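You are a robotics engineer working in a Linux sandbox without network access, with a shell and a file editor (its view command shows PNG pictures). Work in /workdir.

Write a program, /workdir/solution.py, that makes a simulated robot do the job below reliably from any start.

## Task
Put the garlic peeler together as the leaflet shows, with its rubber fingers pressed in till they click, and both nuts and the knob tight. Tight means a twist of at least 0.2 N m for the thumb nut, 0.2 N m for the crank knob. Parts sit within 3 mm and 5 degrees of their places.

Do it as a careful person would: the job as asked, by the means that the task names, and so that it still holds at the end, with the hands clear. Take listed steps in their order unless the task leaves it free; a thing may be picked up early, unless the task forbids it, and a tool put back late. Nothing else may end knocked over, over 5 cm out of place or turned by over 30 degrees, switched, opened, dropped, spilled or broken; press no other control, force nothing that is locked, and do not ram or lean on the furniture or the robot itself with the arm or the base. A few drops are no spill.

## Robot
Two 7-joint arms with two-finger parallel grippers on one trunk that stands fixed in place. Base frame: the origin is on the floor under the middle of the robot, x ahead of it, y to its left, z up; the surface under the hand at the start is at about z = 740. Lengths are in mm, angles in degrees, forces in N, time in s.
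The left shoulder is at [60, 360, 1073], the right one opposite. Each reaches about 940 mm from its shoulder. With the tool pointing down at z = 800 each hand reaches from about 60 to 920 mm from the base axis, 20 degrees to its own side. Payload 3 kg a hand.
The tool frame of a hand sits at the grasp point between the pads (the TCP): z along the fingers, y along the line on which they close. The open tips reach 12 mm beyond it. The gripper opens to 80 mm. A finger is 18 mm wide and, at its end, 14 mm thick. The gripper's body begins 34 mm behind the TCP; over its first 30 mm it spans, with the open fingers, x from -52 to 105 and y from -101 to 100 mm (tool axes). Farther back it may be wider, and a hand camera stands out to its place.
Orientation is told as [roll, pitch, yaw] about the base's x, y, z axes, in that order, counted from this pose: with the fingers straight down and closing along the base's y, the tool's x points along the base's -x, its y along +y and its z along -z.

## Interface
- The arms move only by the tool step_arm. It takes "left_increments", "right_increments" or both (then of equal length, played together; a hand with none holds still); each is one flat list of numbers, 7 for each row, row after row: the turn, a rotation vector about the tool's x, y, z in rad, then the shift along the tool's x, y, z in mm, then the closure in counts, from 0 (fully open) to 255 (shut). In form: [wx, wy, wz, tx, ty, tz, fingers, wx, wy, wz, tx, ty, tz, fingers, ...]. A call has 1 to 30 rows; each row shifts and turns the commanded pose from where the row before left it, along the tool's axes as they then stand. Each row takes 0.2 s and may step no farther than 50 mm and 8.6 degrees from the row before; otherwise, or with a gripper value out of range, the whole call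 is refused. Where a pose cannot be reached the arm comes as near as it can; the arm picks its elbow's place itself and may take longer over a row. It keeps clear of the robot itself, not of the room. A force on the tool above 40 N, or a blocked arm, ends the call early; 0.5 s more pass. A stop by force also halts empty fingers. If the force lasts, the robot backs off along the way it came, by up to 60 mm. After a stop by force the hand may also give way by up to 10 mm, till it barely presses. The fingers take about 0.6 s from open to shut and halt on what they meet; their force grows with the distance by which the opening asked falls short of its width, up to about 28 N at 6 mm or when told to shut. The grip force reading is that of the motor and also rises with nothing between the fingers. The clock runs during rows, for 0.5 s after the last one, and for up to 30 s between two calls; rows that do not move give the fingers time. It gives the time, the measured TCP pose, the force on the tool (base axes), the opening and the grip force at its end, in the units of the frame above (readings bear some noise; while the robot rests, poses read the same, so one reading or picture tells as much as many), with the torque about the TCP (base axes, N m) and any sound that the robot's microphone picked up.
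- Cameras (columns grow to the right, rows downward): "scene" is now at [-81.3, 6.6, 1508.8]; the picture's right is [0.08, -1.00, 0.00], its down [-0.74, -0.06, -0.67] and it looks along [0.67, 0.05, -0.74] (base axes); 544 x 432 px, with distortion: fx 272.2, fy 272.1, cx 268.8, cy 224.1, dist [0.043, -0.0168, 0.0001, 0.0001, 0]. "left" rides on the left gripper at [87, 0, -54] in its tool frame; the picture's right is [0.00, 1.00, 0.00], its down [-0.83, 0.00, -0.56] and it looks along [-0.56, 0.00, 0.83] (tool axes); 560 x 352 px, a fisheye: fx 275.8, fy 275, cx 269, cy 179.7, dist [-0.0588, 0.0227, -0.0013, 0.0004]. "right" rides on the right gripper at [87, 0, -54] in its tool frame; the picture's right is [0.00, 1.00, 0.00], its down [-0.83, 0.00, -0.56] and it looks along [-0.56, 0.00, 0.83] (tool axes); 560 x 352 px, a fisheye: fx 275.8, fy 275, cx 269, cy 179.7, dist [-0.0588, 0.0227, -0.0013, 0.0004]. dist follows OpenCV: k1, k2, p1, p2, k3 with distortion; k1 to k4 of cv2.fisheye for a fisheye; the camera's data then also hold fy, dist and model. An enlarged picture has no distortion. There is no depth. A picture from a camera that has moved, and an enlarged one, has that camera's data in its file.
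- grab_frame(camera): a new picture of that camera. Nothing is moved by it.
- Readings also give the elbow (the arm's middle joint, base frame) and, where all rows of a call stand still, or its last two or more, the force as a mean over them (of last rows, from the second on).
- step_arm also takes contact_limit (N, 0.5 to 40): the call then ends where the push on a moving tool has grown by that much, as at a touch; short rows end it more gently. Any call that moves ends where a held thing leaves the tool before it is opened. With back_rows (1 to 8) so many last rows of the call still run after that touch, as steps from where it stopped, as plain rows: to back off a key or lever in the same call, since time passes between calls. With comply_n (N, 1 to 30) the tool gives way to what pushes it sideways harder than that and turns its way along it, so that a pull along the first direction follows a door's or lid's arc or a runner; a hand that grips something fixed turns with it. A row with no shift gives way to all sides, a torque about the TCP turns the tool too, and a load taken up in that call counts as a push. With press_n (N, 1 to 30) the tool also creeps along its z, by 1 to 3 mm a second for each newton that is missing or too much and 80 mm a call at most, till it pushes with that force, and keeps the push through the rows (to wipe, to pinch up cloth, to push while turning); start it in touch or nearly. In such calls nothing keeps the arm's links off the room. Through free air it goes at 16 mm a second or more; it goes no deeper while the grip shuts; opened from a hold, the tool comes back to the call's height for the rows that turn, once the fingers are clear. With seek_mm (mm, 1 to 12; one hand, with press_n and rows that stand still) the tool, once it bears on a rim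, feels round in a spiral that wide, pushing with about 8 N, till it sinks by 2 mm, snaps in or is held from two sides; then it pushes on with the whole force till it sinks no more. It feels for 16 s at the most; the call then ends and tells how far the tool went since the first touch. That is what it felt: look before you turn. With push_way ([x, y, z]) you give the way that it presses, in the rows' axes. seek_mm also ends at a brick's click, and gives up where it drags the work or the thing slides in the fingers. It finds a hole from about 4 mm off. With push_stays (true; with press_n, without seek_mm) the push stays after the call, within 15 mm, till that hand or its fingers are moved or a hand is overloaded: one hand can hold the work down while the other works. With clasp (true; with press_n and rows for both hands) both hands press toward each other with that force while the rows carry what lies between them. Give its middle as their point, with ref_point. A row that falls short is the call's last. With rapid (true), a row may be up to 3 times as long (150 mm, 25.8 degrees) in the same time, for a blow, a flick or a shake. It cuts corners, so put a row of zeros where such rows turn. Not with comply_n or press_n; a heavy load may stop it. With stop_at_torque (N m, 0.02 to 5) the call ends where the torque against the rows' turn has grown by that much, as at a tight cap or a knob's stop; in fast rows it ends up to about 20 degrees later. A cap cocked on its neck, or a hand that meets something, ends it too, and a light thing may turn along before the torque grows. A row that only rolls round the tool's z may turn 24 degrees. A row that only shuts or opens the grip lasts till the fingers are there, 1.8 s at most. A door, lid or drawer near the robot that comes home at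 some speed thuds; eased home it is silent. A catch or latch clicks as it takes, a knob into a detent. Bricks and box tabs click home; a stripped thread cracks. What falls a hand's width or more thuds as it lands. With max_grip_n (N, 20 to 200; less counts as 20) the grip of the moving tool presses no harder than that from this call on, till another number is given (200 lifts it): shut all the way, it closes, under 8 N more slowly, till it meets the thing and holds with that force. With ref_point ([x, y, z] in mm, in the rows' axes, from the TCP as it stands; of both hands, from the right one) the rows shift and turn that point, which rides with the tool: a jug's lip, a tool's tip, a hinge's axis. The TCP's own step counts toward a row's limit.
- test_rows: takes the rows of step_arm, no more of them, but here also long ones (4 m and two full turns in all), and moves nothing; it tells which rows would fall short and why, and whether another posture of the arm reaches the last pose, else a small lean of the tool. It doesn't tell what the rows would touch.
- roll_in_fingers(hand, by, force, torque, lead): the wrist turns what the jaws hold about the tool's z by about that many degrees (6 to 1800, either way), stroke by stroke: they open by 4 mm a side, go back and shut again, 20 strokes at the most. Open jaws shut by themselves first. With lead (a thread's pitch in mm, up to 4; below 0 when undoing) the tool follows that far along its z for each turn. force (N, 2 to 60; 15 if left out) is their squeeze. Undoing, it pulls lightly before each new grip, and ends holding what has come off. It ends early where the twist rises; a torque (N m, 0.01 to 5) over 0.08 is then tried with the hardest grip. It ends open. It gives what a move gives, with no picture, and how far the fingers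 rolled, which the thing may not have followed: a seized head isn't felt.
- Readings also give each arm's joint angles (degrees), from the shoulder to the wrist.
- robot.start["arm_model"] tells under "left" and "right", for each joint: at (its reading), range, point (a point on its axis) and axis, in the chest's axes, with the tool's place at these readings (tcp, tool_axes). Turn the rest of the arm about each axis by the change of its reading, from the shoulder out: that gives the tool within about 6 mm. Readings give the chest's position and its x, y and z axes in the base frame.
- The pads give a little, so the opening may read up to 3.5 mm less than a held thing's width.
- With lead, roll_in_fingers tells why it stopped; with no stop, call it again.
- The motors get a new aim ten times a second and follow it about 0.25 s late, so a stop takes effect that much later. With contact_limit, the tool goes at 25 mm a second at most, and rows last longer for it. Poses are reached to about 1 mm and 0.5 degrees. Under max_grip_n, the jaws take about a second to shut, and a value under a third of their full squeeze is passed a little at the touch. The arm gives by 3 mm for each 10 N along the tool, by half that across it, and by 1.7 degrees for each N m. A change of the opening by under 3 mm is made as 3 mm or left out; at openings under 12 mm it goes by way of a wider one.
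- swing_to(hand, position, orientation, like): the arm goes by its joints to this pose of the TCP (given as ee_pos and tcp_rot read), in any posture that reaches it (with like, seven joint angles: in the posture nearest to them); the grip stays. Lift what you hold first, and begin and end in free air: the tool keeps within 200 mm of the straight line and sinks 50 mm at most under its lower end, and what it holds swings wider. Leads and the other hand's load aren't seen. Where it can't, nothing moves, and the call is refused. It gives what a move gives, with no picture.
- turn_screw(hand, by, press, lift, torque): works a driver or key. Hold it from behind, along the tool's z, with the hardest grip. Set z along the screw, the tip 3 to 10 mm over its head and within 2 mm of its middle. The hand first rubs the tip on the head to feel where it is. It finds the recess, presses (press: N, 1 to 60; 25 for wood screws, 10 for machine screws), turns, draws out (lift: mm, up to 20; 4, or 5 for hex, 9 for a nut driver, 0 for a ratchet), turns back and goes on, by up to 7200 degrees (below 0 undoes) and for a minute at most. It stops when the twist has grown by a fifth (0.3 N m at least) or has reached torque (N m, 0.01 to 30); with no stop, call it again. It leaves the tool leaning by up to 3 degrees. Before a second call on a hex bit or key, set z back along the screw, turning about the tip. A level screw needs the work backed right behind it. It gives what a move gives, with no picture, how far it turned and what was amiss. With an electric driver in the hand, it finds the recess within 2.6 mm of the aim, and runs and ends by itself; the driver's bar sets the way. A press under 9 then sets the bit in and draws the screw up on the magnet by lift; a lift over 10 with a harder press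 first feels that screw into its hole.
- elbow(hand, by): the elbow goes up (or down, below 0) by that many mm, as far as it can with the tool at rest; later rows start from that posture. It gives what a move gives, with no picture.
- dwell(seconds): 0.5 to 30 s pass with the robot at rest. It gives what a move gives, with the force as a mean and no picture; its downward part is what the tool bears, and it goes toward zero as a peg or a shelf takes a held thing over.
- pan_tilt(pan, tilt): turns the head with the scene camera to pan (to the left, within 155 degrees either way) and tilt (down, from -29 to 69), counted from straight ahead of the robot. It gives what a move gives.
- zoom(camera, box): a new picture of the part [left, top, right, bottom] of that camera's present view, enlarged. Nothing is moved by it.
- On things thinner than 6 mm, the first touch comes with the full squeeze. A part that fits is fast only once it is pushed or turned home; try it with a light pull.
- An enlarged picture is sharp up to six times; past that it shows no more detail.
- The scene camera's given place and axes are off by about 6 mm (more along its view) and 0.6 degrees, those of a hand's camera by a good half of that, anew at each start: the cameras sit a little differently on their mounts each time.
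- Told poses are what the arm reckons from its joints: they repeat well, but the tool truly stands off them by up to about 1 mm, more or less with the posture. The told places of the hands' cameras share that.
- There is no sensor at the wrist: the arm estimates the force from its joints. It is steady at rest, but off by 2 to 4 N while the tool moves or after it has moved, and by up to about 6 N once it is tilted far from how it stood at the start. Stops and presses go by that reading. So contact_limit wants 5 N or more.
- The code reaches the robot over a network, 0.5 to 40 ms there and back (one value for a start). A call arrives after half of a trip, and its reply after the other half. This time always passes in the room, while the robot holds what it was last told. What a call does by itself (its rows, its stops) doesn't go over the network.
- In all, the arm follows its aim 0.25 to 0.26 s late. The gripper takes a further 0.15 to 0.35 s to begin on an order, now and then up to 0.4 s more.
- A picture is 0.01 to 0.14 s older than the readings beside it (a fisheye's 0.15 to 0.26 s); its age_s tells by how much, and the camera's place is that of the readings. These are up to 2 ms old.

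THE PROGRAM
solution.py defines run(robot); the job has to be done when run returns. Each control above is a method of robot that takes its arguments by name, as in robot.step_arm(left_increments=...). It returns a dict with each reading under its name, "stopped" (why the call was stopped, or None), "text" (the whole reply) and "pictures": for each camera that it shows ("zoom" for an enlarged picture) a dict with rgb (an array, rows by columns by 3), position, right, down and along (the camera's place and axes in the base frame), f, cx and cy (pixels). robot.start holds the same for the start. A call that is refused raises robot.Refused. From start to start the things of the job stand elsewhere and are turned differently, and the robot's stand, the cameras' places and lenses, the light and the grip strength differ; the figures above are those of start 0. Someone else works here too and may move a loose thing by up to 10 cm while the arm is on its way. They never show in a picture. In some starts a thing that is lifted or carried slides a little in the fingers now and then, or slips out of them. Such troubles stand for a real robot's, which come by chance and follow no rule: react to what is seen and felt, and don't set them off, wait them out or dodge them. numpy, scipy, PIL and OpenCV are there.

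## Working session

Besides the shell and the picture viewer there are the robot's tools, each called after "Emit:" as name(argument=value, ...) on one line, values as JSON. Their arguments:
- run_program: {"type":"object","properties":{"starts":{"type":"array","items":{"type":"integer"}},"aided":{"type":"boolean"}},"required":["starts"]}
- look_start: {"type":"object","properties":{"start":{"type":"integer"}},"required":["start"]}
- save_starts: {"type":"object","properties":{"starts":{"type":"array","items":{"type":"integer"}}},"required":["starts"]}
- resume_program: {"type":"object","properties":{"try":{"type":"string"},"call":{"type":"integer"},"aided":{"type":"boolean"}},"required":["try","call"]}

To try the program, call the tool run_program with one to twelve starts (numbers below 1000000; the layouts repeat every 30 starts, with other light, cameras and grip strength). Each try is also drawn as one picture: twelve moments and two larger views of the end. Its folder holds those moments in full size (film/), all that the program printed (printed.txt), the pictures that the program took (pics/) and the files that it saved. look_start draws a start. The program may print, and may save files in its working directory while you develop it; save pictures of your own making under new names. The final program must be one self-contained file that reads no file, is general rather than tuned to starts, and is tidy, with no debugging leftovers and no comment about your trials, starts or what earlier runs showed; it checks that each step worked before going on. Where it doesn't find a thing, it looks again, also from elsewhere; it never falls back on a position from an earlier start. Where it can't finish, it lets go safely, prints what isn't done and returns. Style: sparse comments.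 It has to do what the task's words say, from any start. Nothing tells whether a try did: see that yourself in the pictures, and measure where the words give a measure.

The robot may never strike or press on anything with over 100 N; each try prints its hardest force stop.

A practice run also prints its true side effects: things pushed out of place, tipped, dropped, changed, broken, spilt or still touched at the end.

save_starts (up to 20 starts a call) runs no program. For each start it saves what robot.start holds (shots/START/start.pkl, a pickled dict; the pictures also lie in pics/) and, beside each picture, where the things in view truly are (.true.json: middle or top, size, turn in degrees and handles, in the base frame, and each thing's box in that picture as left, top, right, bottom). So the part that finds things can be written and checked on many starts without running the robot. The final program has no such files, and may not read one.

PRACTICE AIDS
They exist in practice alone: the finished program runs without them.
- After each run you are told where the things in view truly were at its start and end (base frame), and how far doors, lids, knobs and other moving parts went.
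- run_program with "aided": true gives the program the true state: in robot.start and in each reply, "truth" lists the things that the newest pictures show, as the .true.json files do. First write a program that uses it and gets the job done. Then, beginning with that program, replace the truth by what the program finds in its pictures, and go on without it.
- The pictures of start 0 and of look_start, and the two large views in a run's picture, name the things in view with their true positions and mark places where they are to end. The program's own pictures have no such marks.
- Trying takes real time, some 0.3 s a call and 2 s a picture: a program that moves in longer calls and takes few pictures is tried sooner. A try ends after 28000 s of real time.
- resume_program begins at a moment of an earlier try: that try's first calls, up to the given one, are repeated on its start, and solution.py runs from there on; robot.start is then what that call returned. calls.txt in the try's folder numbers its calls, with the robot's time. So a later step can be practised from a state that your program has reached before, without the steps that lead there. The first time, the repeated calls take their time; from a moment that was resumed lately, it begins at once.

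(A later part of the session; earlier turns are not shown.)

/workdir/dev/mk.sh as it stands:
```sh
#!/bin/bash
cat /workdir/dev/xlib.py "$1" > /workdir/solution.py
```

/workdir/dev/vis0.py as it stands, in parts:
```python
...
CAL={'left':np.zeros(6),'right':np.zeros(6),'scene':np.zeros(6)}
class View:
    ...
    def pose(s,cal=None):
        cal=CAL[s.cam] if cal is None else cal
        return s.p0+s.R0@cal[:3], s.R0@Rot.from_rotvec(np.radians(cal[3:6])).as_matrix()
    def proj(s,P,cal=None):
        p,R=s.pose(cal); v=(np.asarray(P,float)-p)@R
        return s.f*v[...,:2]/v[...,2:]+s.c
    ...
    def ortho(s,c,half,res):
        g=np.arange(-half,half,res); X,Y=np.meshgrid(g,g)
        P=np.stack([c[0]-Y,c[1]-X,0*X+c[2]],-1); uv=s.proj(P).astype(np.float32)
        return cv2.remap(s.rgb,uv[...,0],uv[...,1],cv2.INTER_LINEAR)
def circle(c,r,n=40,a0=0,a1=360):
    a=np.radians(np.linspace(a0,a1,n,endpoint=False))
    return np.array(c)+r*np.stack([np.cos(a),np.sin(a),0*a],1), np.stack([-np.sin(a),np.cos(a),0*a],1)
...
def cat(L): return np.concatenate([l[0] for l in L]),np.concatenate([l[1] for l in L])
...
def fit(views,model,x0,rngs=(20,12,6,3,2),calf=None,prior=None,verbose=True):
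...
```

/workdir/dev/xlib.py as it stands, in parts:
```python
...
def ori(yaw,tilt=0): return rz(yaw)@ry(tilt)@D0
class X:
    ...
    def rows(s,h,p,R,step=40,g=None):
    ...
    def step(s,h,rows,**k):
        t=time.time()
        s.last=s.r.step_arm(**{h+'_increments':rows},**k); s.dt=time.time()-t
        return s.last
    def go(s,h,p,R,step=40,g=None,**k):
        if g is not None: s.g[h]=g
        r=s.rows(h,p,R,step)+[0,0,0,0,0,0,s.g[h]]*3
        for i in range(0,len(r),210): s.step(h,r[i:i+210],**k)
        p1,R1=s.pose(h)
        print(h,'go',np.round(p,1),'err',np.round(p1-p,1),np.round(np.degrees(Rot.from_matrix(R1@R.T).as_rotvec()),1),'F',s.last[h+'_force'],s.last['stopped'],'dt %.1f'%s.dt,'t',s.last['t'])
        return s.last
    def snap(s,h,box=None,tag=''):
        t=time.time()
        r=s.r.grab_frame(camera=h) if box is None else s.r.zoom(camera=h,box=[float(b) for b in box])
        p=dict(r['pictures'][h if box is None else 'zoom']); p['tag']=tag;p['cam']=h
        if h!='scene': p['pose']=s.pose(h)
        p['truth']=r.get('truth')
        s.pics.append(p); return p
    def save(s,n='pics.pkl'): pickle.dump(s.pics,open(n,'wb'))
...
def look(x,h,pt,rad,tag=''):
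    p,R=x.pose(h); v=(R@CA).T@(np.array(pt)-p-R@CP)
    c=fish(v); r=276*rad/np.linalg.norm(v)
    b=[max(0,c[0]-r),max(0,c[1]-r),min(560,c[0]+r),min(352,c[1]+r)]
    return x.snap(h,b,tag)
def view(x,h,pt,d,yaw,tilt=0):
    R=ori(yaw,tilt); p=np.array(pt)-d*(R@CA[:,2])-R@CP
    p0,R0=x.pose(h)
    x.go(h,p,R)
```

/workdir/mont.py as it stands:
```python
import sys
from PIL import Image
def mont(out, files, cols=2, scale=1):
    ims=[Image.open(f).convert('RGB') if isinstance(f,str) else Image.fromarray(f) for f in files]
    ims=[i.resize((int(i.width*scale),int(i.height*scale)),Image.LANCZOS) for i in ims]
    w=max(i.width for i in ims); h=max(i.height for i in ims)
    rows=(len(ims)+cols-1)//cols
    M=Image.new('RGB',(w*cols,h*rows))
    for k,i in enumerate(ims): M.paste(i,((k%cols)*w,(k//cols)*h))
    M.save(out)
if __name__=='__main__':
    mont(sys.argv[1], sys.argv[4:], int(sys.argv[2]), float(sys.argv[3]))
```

```bash
cd /workdir; cat > /tmp/c.py <<'E'
import sys; sys.path[:0]=['/workdir','/workdir/dev']
from vis0 import *; from mont import mont
np.set_printoptions(suppress=True,linewidth=150)
P=pickle.load(open('runs/005_start0/pics.pkl','rb')); V=[View(p) for p in P]
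CAL.update(pickle.load(open('dev/cal0.pkl','rb')))
T=lambda t:[v for v,p in zip(V,P) if p['tag']==t]
def bh(x): 
    R=Rot.from_euler('z',x[3],degrees=True).as_matrix()
    return np.array([x[:3]+R@[a*22,b*40,0] for a in(-1,1) for b in (-1,0,1)])
def side(v,c,yaw,half,res,zc):
    # picture of the upright plane through c that faces the camera
    p,R=v.pose(); d=np.array(c)-p[:2]; d/=np.linalg.norm(d); e=np.array([d[1],-d[0],0])
    g=np.arange(-half,half,res); X,Y=np.meshgrid(g,g)
    Pp=np.r_[c,zc]+X[...,None]*e-Y[...,None]*np.array([0,0,1.]); uv=v.proj(Pp).astype(np.float32)
    return cv2.remap(v.rgb,uv[...,0],uv[...,1],cv2.INTER_LINEAR)
def grid(im,half,res,st,c=(0,0)):
    im=np.clip(im*1.5,0,255).astype(np.uint8)
    for t in np.arange(-(half//st)*st,half,st):
        k=int(round((t+half)/res)); o=im.copy()
        cv2.line(o,(k,0),(k,9999),(255,255,255),1); cv2.line(o,(0,k),(9999,k),(255,255,255),1); im=cv2.addWeighted(o,.25,im,.75,0)
        cv2.putText(im,'%g'%(c[0]+t),(k+1,10),0,.35,(0,255,255),1); cv2.putText(im,'%g'%(c[1]-t),(0,k-1),0,.35,(0,255,255),1)
    return im
E
cat > /tmp/d.py <<'E'
exec(open('/tmp/c.py').read())
bv=T('block')+T('shaft')
x=fit(bv,lambda x,v:cat([circle(h,4.4,16) for h in bh(x)]),[490.5,-153.7,762,0,1,1.6,-6,-.2,-.4,.1],(10,6,4,3),calf=lambda x,v:x[4:],prior=lambda x:x[4:]*[.3,.3,.3,3,3,3]); CAL['right']=x[4:]
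pickle.dump(CAL,open('dev/cal0.pkl','wb'))
def c1(name,vs,x0,r=(30,15,8,4,2)):
    print(name,end=' '); return fit(vs,lambda x,v:circle(x[:3],x[3],60),x0,r)
c1('pan hole',T('pan'),[811,340,741.5,14],(10,6,3)); c1('pan rim',T('pan'),[811,340,762,77],(6,3,2)); c1('pan floor',T('pan'),[811,340,741.5,68],(8,4,2))
c1('bush top',T('bush'),[433,160,758,14],(12,6,3)); c1('bush in',T('bush'),[433,160,758,8.2],(8,4,3))
c1('drum out',T('drum'),[667,-199,813,68.5],(5,3,2)); c1('drum in',T('drum'),[667,-199,813,63],(5,3,2))
c1('bar mid',T('barmid')+T('bar'),[579,18,762,10],(20,10,4,2))
for s in (-1,1): c1('bar end',T('bar'),[579+s*97*np.cos(np.radians(-83)),18+s*97*np.sin(np.radians(-83)),762,4.5],(10,6,4,2))
ims=[grid(side(T('pin')[3],(712,97),0,25,.1,762),25,.1,5,(0,762)),
 grid(side(T('post')[3],(700.2,193.3),0,25,.1,840),25,.1,5,(0,840)),
 grid(T('finger')[1].ortho((430,75,747),25,.1),25,.1,5),
 grid(side(T('shaft')[2],(490,-247),0,50,.2,795),50,.2,10,(0,795)),
 grid(T('crank')[1].ortho((467,447,750),50,.2),50,.2,10),
 grid(side(T('bush')[2],(433,160),0,25,.1,750),25,.1,5,(0,750))]
mont('v/a.png',ims,3,1.1)
E
python3 /tmp/d.py
```

```text
[ 490.6  -154.04  762.23   -0.08    0.55    1.52   -6.98   -0.16   -0.3     0.12] med px 0.17
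pan hole [810.51 340.57 743.66  14.37] med px 0.56
pan rim [810.93 341.21 761.73  76.76] med px 0.58
pan floor [810.42 340.57 743.29  69.36] med px 0.74
bush top [432.56 159.44 757.72  14.03] med px 0.88
bush in [432.57 159.44 757.77   8.24] med px 0.85
drum out [ 667.21 -200.51  812.96   68.24] med px 1.21
drum in [ 666.91 -198.31  808.94   64.78] med px 0.22
bar mid [578.59  18.93 762.04  10.35] med px 0.34
bar end [565.97 116.4  761.88   4.22] med px 0.21
bar end [590.48 -77.84 762.53   4.2 ] med px 0.11
```

View /workdir/v/a.png

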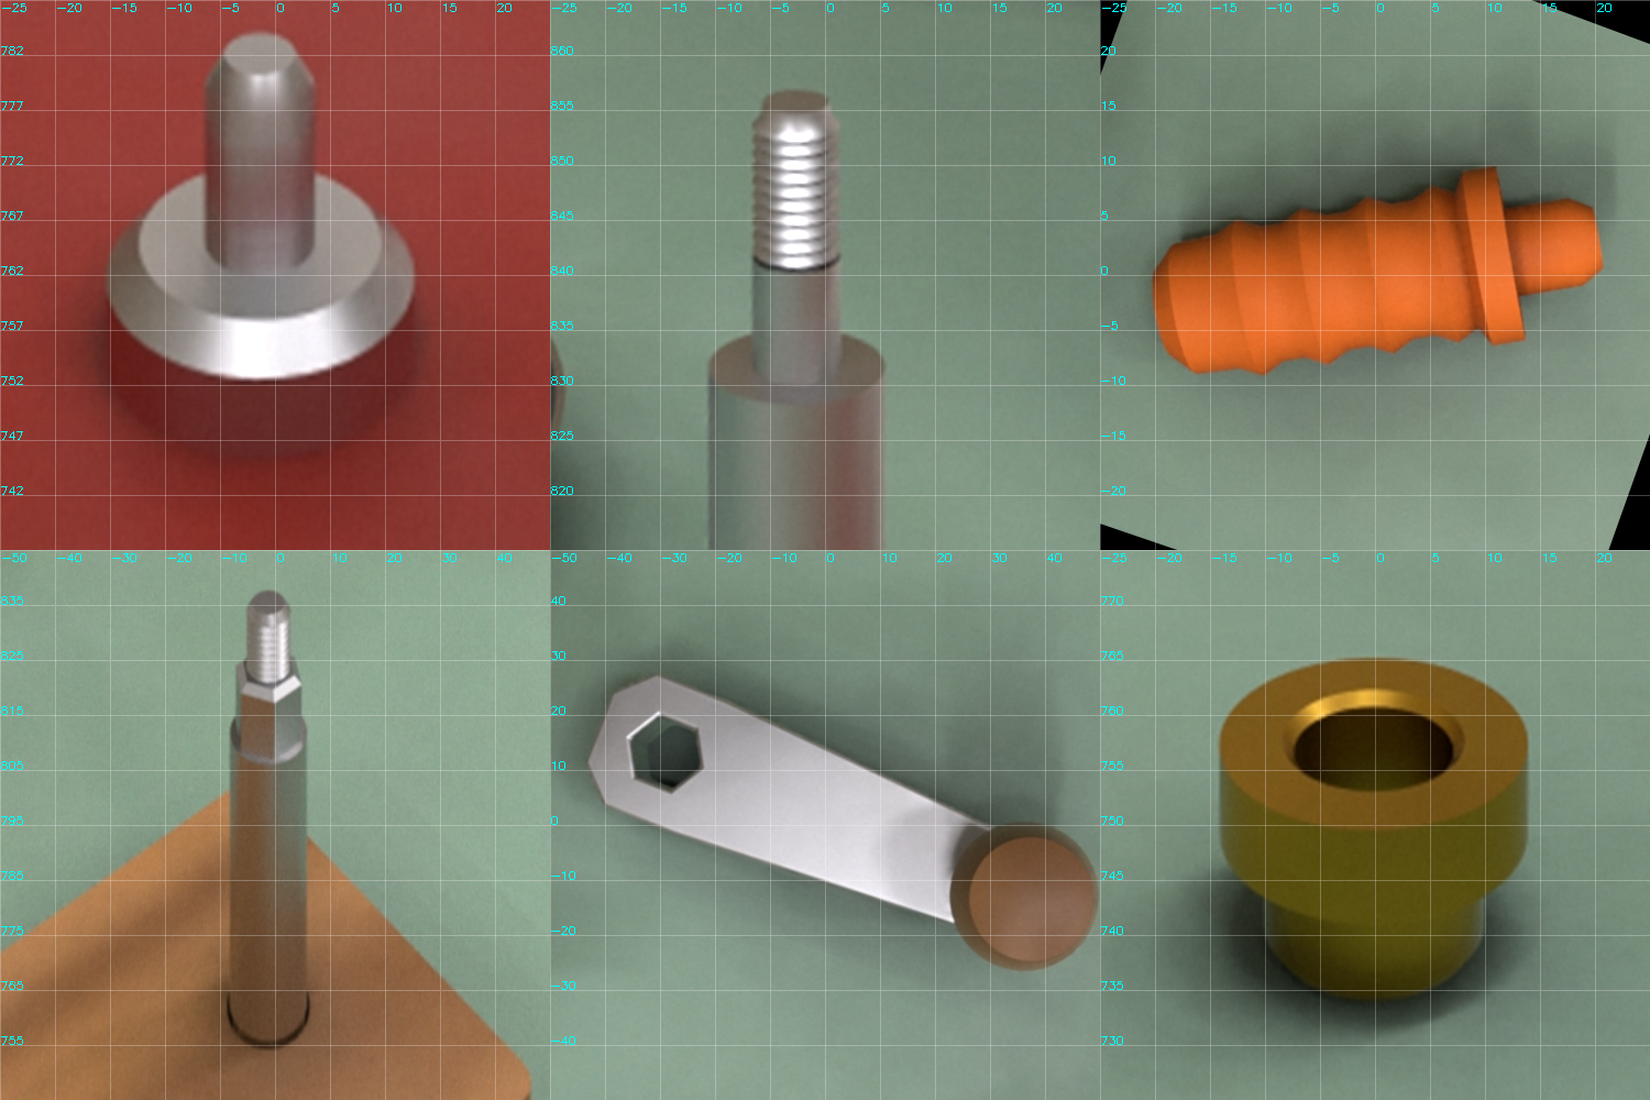

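```bash
cd /workdir
cat > dev/e4.py <<'E'
def run(robot):
    x=X(robot); L='left';Rr='right'
    r=robot.test_rows(left_increments=[0,0,0,-600,0,0,0]); print(r)
    r=robot.test_rows(left_increments=[0,0,0,-50,0,0,0,0,0,3,0,0,0,0]); print(r)
    r=robot.test_rows(left_increments=[0,0,0,-50,0,0,0,0,0,-3,0,0,0,0]); print(r)
    x.go(L,[250,720,1100],ori(30)); x.go(Rr,[250,-720,1100],ori(-30))
    for pan,t in ((70,40),(-70,40),(4,50)):
        robot.pan_tilt(pan=pan,tilt=t); x.snap('scene')
    x.go(Rr,[468,-51,900],ori(-46),g=165)
    c=np.array([468,-51,753.5])-9*np.array([np.cos(np.radians(-46)),np.sin(np.radians(-46)),0])
    x.go(Rr,c+[0,0,40],ori(-46)); x.go(Rr,c,ori(-46),contact_limit=8)
    x.g[Rr]=255; r=x.step(Rr,[0,0,0,0,0,0,255]); print(r['right_grip_width'],r['right_gripper_force'],r['t'])
    x.go(Rr,c+[0,0,140],ori(-46)); look(x,Rr,x.pose(Rr)[0],30,'a')
    H=np.array([470,30,890.])
    x.go(Rr,H,ori(90,-45)); print(x.last['right_joint angles'])
    RA=ori(90,-45); RB=ori(-90,-45)
    T=H+RA@[-23,0,6.5]
    x.go(L,T-RB@[0,0,150],RB,g=165); x.go(L,T-RB@[0,0,40],RB); look(x,L,T,45,'b');  x.snap('scene',[210,170,330,270])
    r=x.go(L,T,RB,contact_limit=8); print(r['text']); look(x,L,T,35,'b'); x.snap('scene',[210,170,330,270])
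    x.g[L]=255; r=x.step(L,[0,0,0,0,0,0,255]); print(r['left_grip_width'],r['left_force'],r['right_force'],r['right_grip_width'])
    x.g[Rr]=165; r=x.step(Rr,[0,0,0,0,0,0,165]);print(r['left_grip_width'],r['left_force'],r['right_force'],r['right_grip_width'])
    x.go(Rr,H+RA@[0,0,-50],RA); look(x,L,T+RB@[0,0,15],30,'b'); look(x,Rr,T+RB@[0,0,15],30,'b')
    x.save()
E
dev/mk.sh dev/e4.py
```

```text
(no output)
```

Emit:
run_program(starts=[0])

```text
start 0: the program ran to its end; ended at 45 s after 30 calls; force stops 0; side effects: peeler finger is still touched; picture: runs/006_start0/film.png
truly, at the start (base frame, mm): peeler base middle [712.0, 97.0, 798.0], turned -83.0 degrees; skin pan middle [811.0, 340.0, 751.0], turned -99.0 degrees; peeler rotor middle [472.0, 275.0, 757.0], turned -104.0 degrees; drive shaft middle [490.0, -247.0, 790.0], turned -90.0 degrees; peeling drum middle [667.0, -199.0, 776.0], turned -91.0 degrees; bearing bar middle [579.0, 18.0, 757.0], turned -83.0 degrees; brass bush middle [433.0, 160.0, 749.0], turned 70.0 degrees; peeler crank middle [467.0, 447.0, 764.0], turned -112.0 degrees; rubber finger middle [439.0, -323.0, 747.0], turned 146.0 degrees; rubber finger middle [436.0, -175.0, 747.0], turned -114.0 degrees; rubber finger middle [417.0, -119.0, 747.0], turned -59.0 degrees; rubber finger middle [430.0, 75.0, 747.0], turned 100.0 degrees; rubber finger middle [468.0, -51.0, 747.0], turned -46.0 degrees; rubber finger middle [559.0, -151.0, 747.0], turned -143.0 degrees; thumb nut middle [413.0, -39.0, 748.0], turned 113.0 degrees; thumb nut middle [709.0, -78.0, 748.0], turned 127.0 degrees
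truly, at the end (base frame, mm): peeler base middle [712.0, 97.0, 798.0], turned -83.0 degrees; skin pan middle [811.0, 340.0, 751.0], turned -99.0 degrees; peeler rotor middle [472.0, 275.0, 757.0], turned -104.0 degrees; drive shaft middle [490.0, -247.0, 790.0], turned -90.0 degrees; peeling drum middle [667.0, -199.0, 776.0], turned -91.0 degrees; bearing bar middle [579.0, 18.0, 757.0], turned -83.0 degrees; brass bush middle [433.0, 160.0, 749.0], turned 70.0 degrees; peeler crank middle [467.0, 447.0, 764.0], turned -112.0 degrees; rubber finger middle [439.0, -323.0, 747.0], turned 146.0 degrees; rubber finger middle [436.0, -175.0, 747.0], turned -114.0 degrees; rubber finger middle [417.0, -119.0, 747.0], turned -59.0 degrees; rubber finger middle [430.0, 75.0, 747.0], turned 100.0 degrees; rubber finger middle [470.0, 41.0, 892.0], turned -89.0 degrees; rubber finger middle [559.0, -151.0, 747.0], turned -143.0 degrees; thumb nut middle [413.0, -39.0, 748.0], turned 113.0 degrees; thumb nut middle [709.0, -78.0, 748.0], turned 127.0 degrees
 'left hand would fall short: row 2 (row 2: joint 2, 7 at its end (1 is at the shoulder); short by 1.0 mm and 21.0 degrees; another posture of the arm reaches the last pose)', 'left hand would fall short': 'row 2 (row 2: joint 2, 7 at its end (1 is at the shoulder); short by 1.0 mm and 21.0 degrees; another posture of the arm reaches the last pose)', 'pictures': {}}
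left go [ 250  720 1100] err [-0.3 -0.2 -0.5] [ 0.1 -0.2  0.1] F [-0.6, -0.5, -0.6] None dt 2.1 t 4.2
right go [ 250 -720 1100] err [-0.2 -0.3 -0.1] [-0.1 -0.3  0.1] F [1.6, 0.9, 0.6] None dt 2.1 t 8.4
right go [468 -51 900] err [ 0.4 -0.1  1. ] [ 0.3  0.4 -0.1] F [-0.3, -1.2, 0.5] None dt 2.5 t 19.7
right go [461.7 -44.5 793.5] err [-0.  -0.4  0.4] [-0.3 -0.1 -0.1] F [0.3, 0.5, 0.5] None dt 0.9 t 21.5
right go [461.7 -44.5 753.5] err [ 0.2  0.8 -0.1] [ 0.2 -0.1 -0.1] F [0.3, -1.0, 1.9] None dt 1.5 t 24.2
13.3 27.5 25.4
right go [461.7 -44.5 893.5] err [ 0.1 -0.1 -0.4] [-0.1  0.1 -0. ] F [1.1, -1.5, 0.4] None dt 1.9 t 27.3
right go [470.  30. 890.] err [-0.4  0.1 -0.1] [ 0.4 -0.1  0.4] F [0.0, -2.2, 0.1] None dt 5.3 t 32.1
[-39.6, 63.1, 66.7, 133.1, -66.8, 10.6, -19.9]
left go [ 470.   156.9 1007.7] err [-0.6 -0.3  0.3] [-0.1  0.  -0. ] F [0.3, 1.0, 1.4] None dt 4.4 t 36.4
left go [470.   79.1 930. ] err [-0.3 -0.4  0.5] [-0.1  0.  -0. ] F [0.0, 1.5, 0.1] None dt 1.9 t 38.1
left go [470.   50.9 901.7] err [-0.3  0.1 -1. ] [-0.1  0.  -0. ] F [0.3, -0.7, 0.6] None dt 2.4 t 41.0
t: 41.0
left_ee_pos: [469.7, 51.0, 900.7]
left_tcp_rot: [0.0, -45.1, -90.0]
left_force: [0.3, -0.7, 0.6]
left_mean force: [0.4, -0.79, 0.59]
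left_moment: [0.21, 0.01, 0.08]
left_grip_width: 28.3
left_gripper_force: 0.1
left_joint angles: [130.7, -41.5, -102.5, 147.0, 22.0, 5.7, -93.6]
left_elbow: [266.1, 476.1, 1298.0]
right_ee_pos: [469.5, 30.1, 890.0]
right_tcp_rot: [-0.1, -45.3, 90.5]
right_force: [-1.5, -0.6, 0.1]
right_mean force: [-1.22, -0.32, 0.15]
right_moment: [0.07, -0.44, 0.1]
right_grip_width: 13.3
right_gripper_force: 28.3
right_joint angles: [-39.5, 63.0, 66.7, 133.2, -66.8, 10.6, -19.8]
right_elbow: [336.9, -490.0, 1186.7]
left joints allow a turn about the tool's z of: [180.0, -250.0]
chest position: [-0.1, 0.1, 1073.0]
chest axes: [[1.0, 0.0, 0.0], [0.0, 1.0, 0.0], [0.0, 0.0, 1.0]]
head pan, tilt: [4.0, 50.1]
12.2 [0.0, -0.6, 0.3] [-0.4, -0.2, -0.3] 12.9
12.6 [0.7, -0.6, 0.3] [-1.4, -0.3, -0.1] 28.0
right go [470.   -5.4 925.4] err [-0.3  0.3  0.3] [-0.2 -0.1 -0.1] F [-0.1, -1.1, -0.4] None dt 1.4 t 44.6
```

```bash
cd /workdir; head -3 runs/006_start0/printed.txt; python3 - <<'E'
import pickle
from mont import mont
P=pickle.load(open('runs/006_start0/pics.pkl','rb'))
mont('v/a.png',[p['rgb'] for p in P],4,0.75)
E
```

```text
{'stopped': None, 'text': 'left hand would fall short: row 1 (row 1: the arm is stretched; short by 265.0 mm and 0.0 degrees; no clear posture reaches the last pose from here)', 'left hand would fall short': 'row 1 (row 1: the arm is stretched; short by 265.0 mm and 0.0 degrees; no clear posture reaches the last pose from here)', 'pictures': {}}
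{'stopped': None, 'text': 'every row is in reach', 'every row is in reach': '', 'pictures': {}}
{'stopped': None, 'text': 'left hand would fall short: row 2 (row 2: joint 2, 7 at its end (1 is at the shoulder); short by 1.0 mm and 21.0 degrees; another posture of the arm reaches the last pose)', 'left hand would fall short': 'row 2 (row 2: joint 2, 7 at its end (1 is at the shoulder); short by 1.0 mm and 21.0 degrees; another posture of the arm reaches the last pose)', 'pictures': {}}
```

View /workdir/v/a.png

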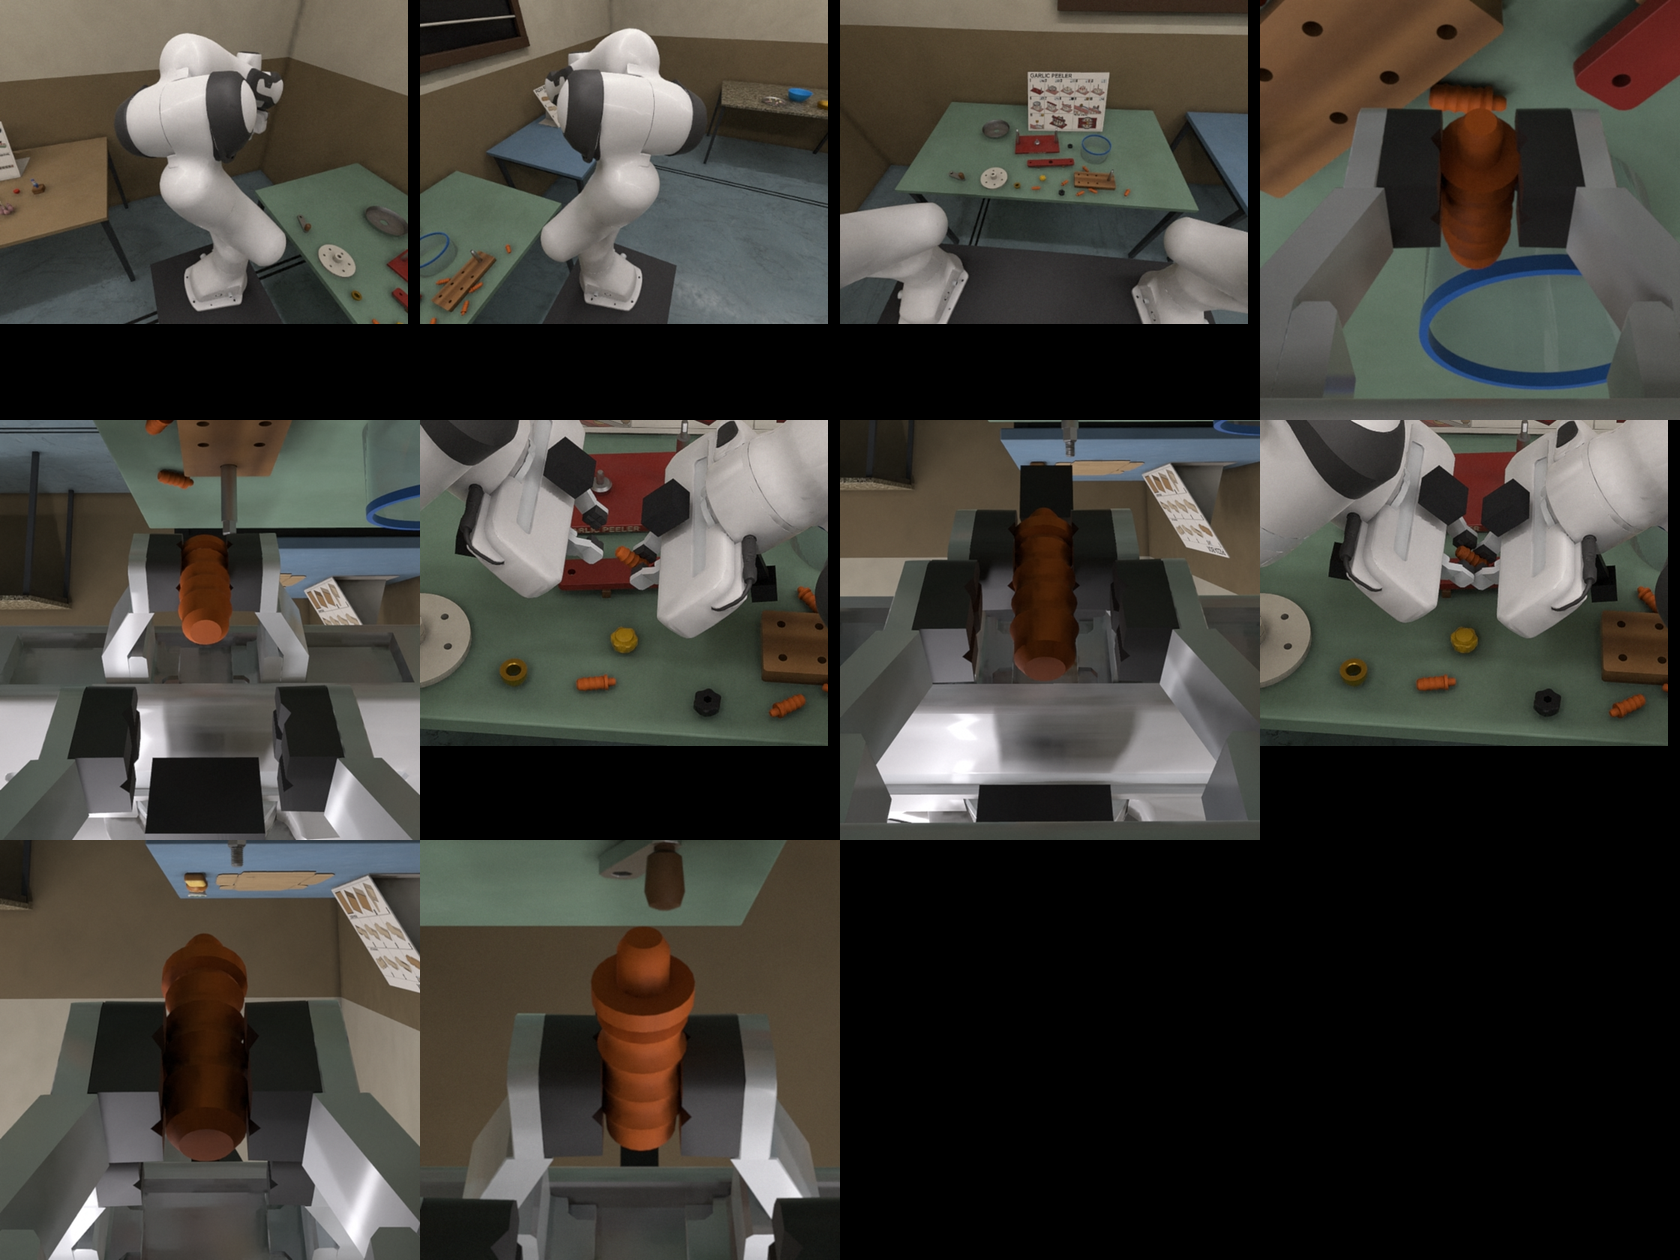

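```bash
cd /workdir
cat > dev/e5.py <<'E'
def run(robot):
    x=X(robot); L='left';Rr='right'
    a=x.rows(L,[250,700,1100],ori(30)); x.step(L,a); x.step(Rr,x.rows(Rr,[250,-700,1100],ori(-30)))
    robot.pan_tilt(pan=3,tilt=50); robot.dwell(seconds=.5); p=x.snap('scene')
    R=np.column_stack([p['right'],p['down'],p['along']])
    for x0,x1 in ((190,560),(540,980)):
        for y0,y1 in ((-660,-180),(-200,280),(260,740)):
            v=(np.array([[a,b,z] for a in(x0,x1) for b in (y0,y1) for z in (740,800)])-p['position'])@R
            u=p['f']*v[:,:2]/v[:,2:]+[p['cx'],p['cy']]
            x.snap('scene',list(np.maximum(u.min(0)-2,0))+list(np.minimum(u.max(0)+2,[544,432])))
    x.save()
E
dev/mk.sh dev/e5.py
```

```text
(no output)
```

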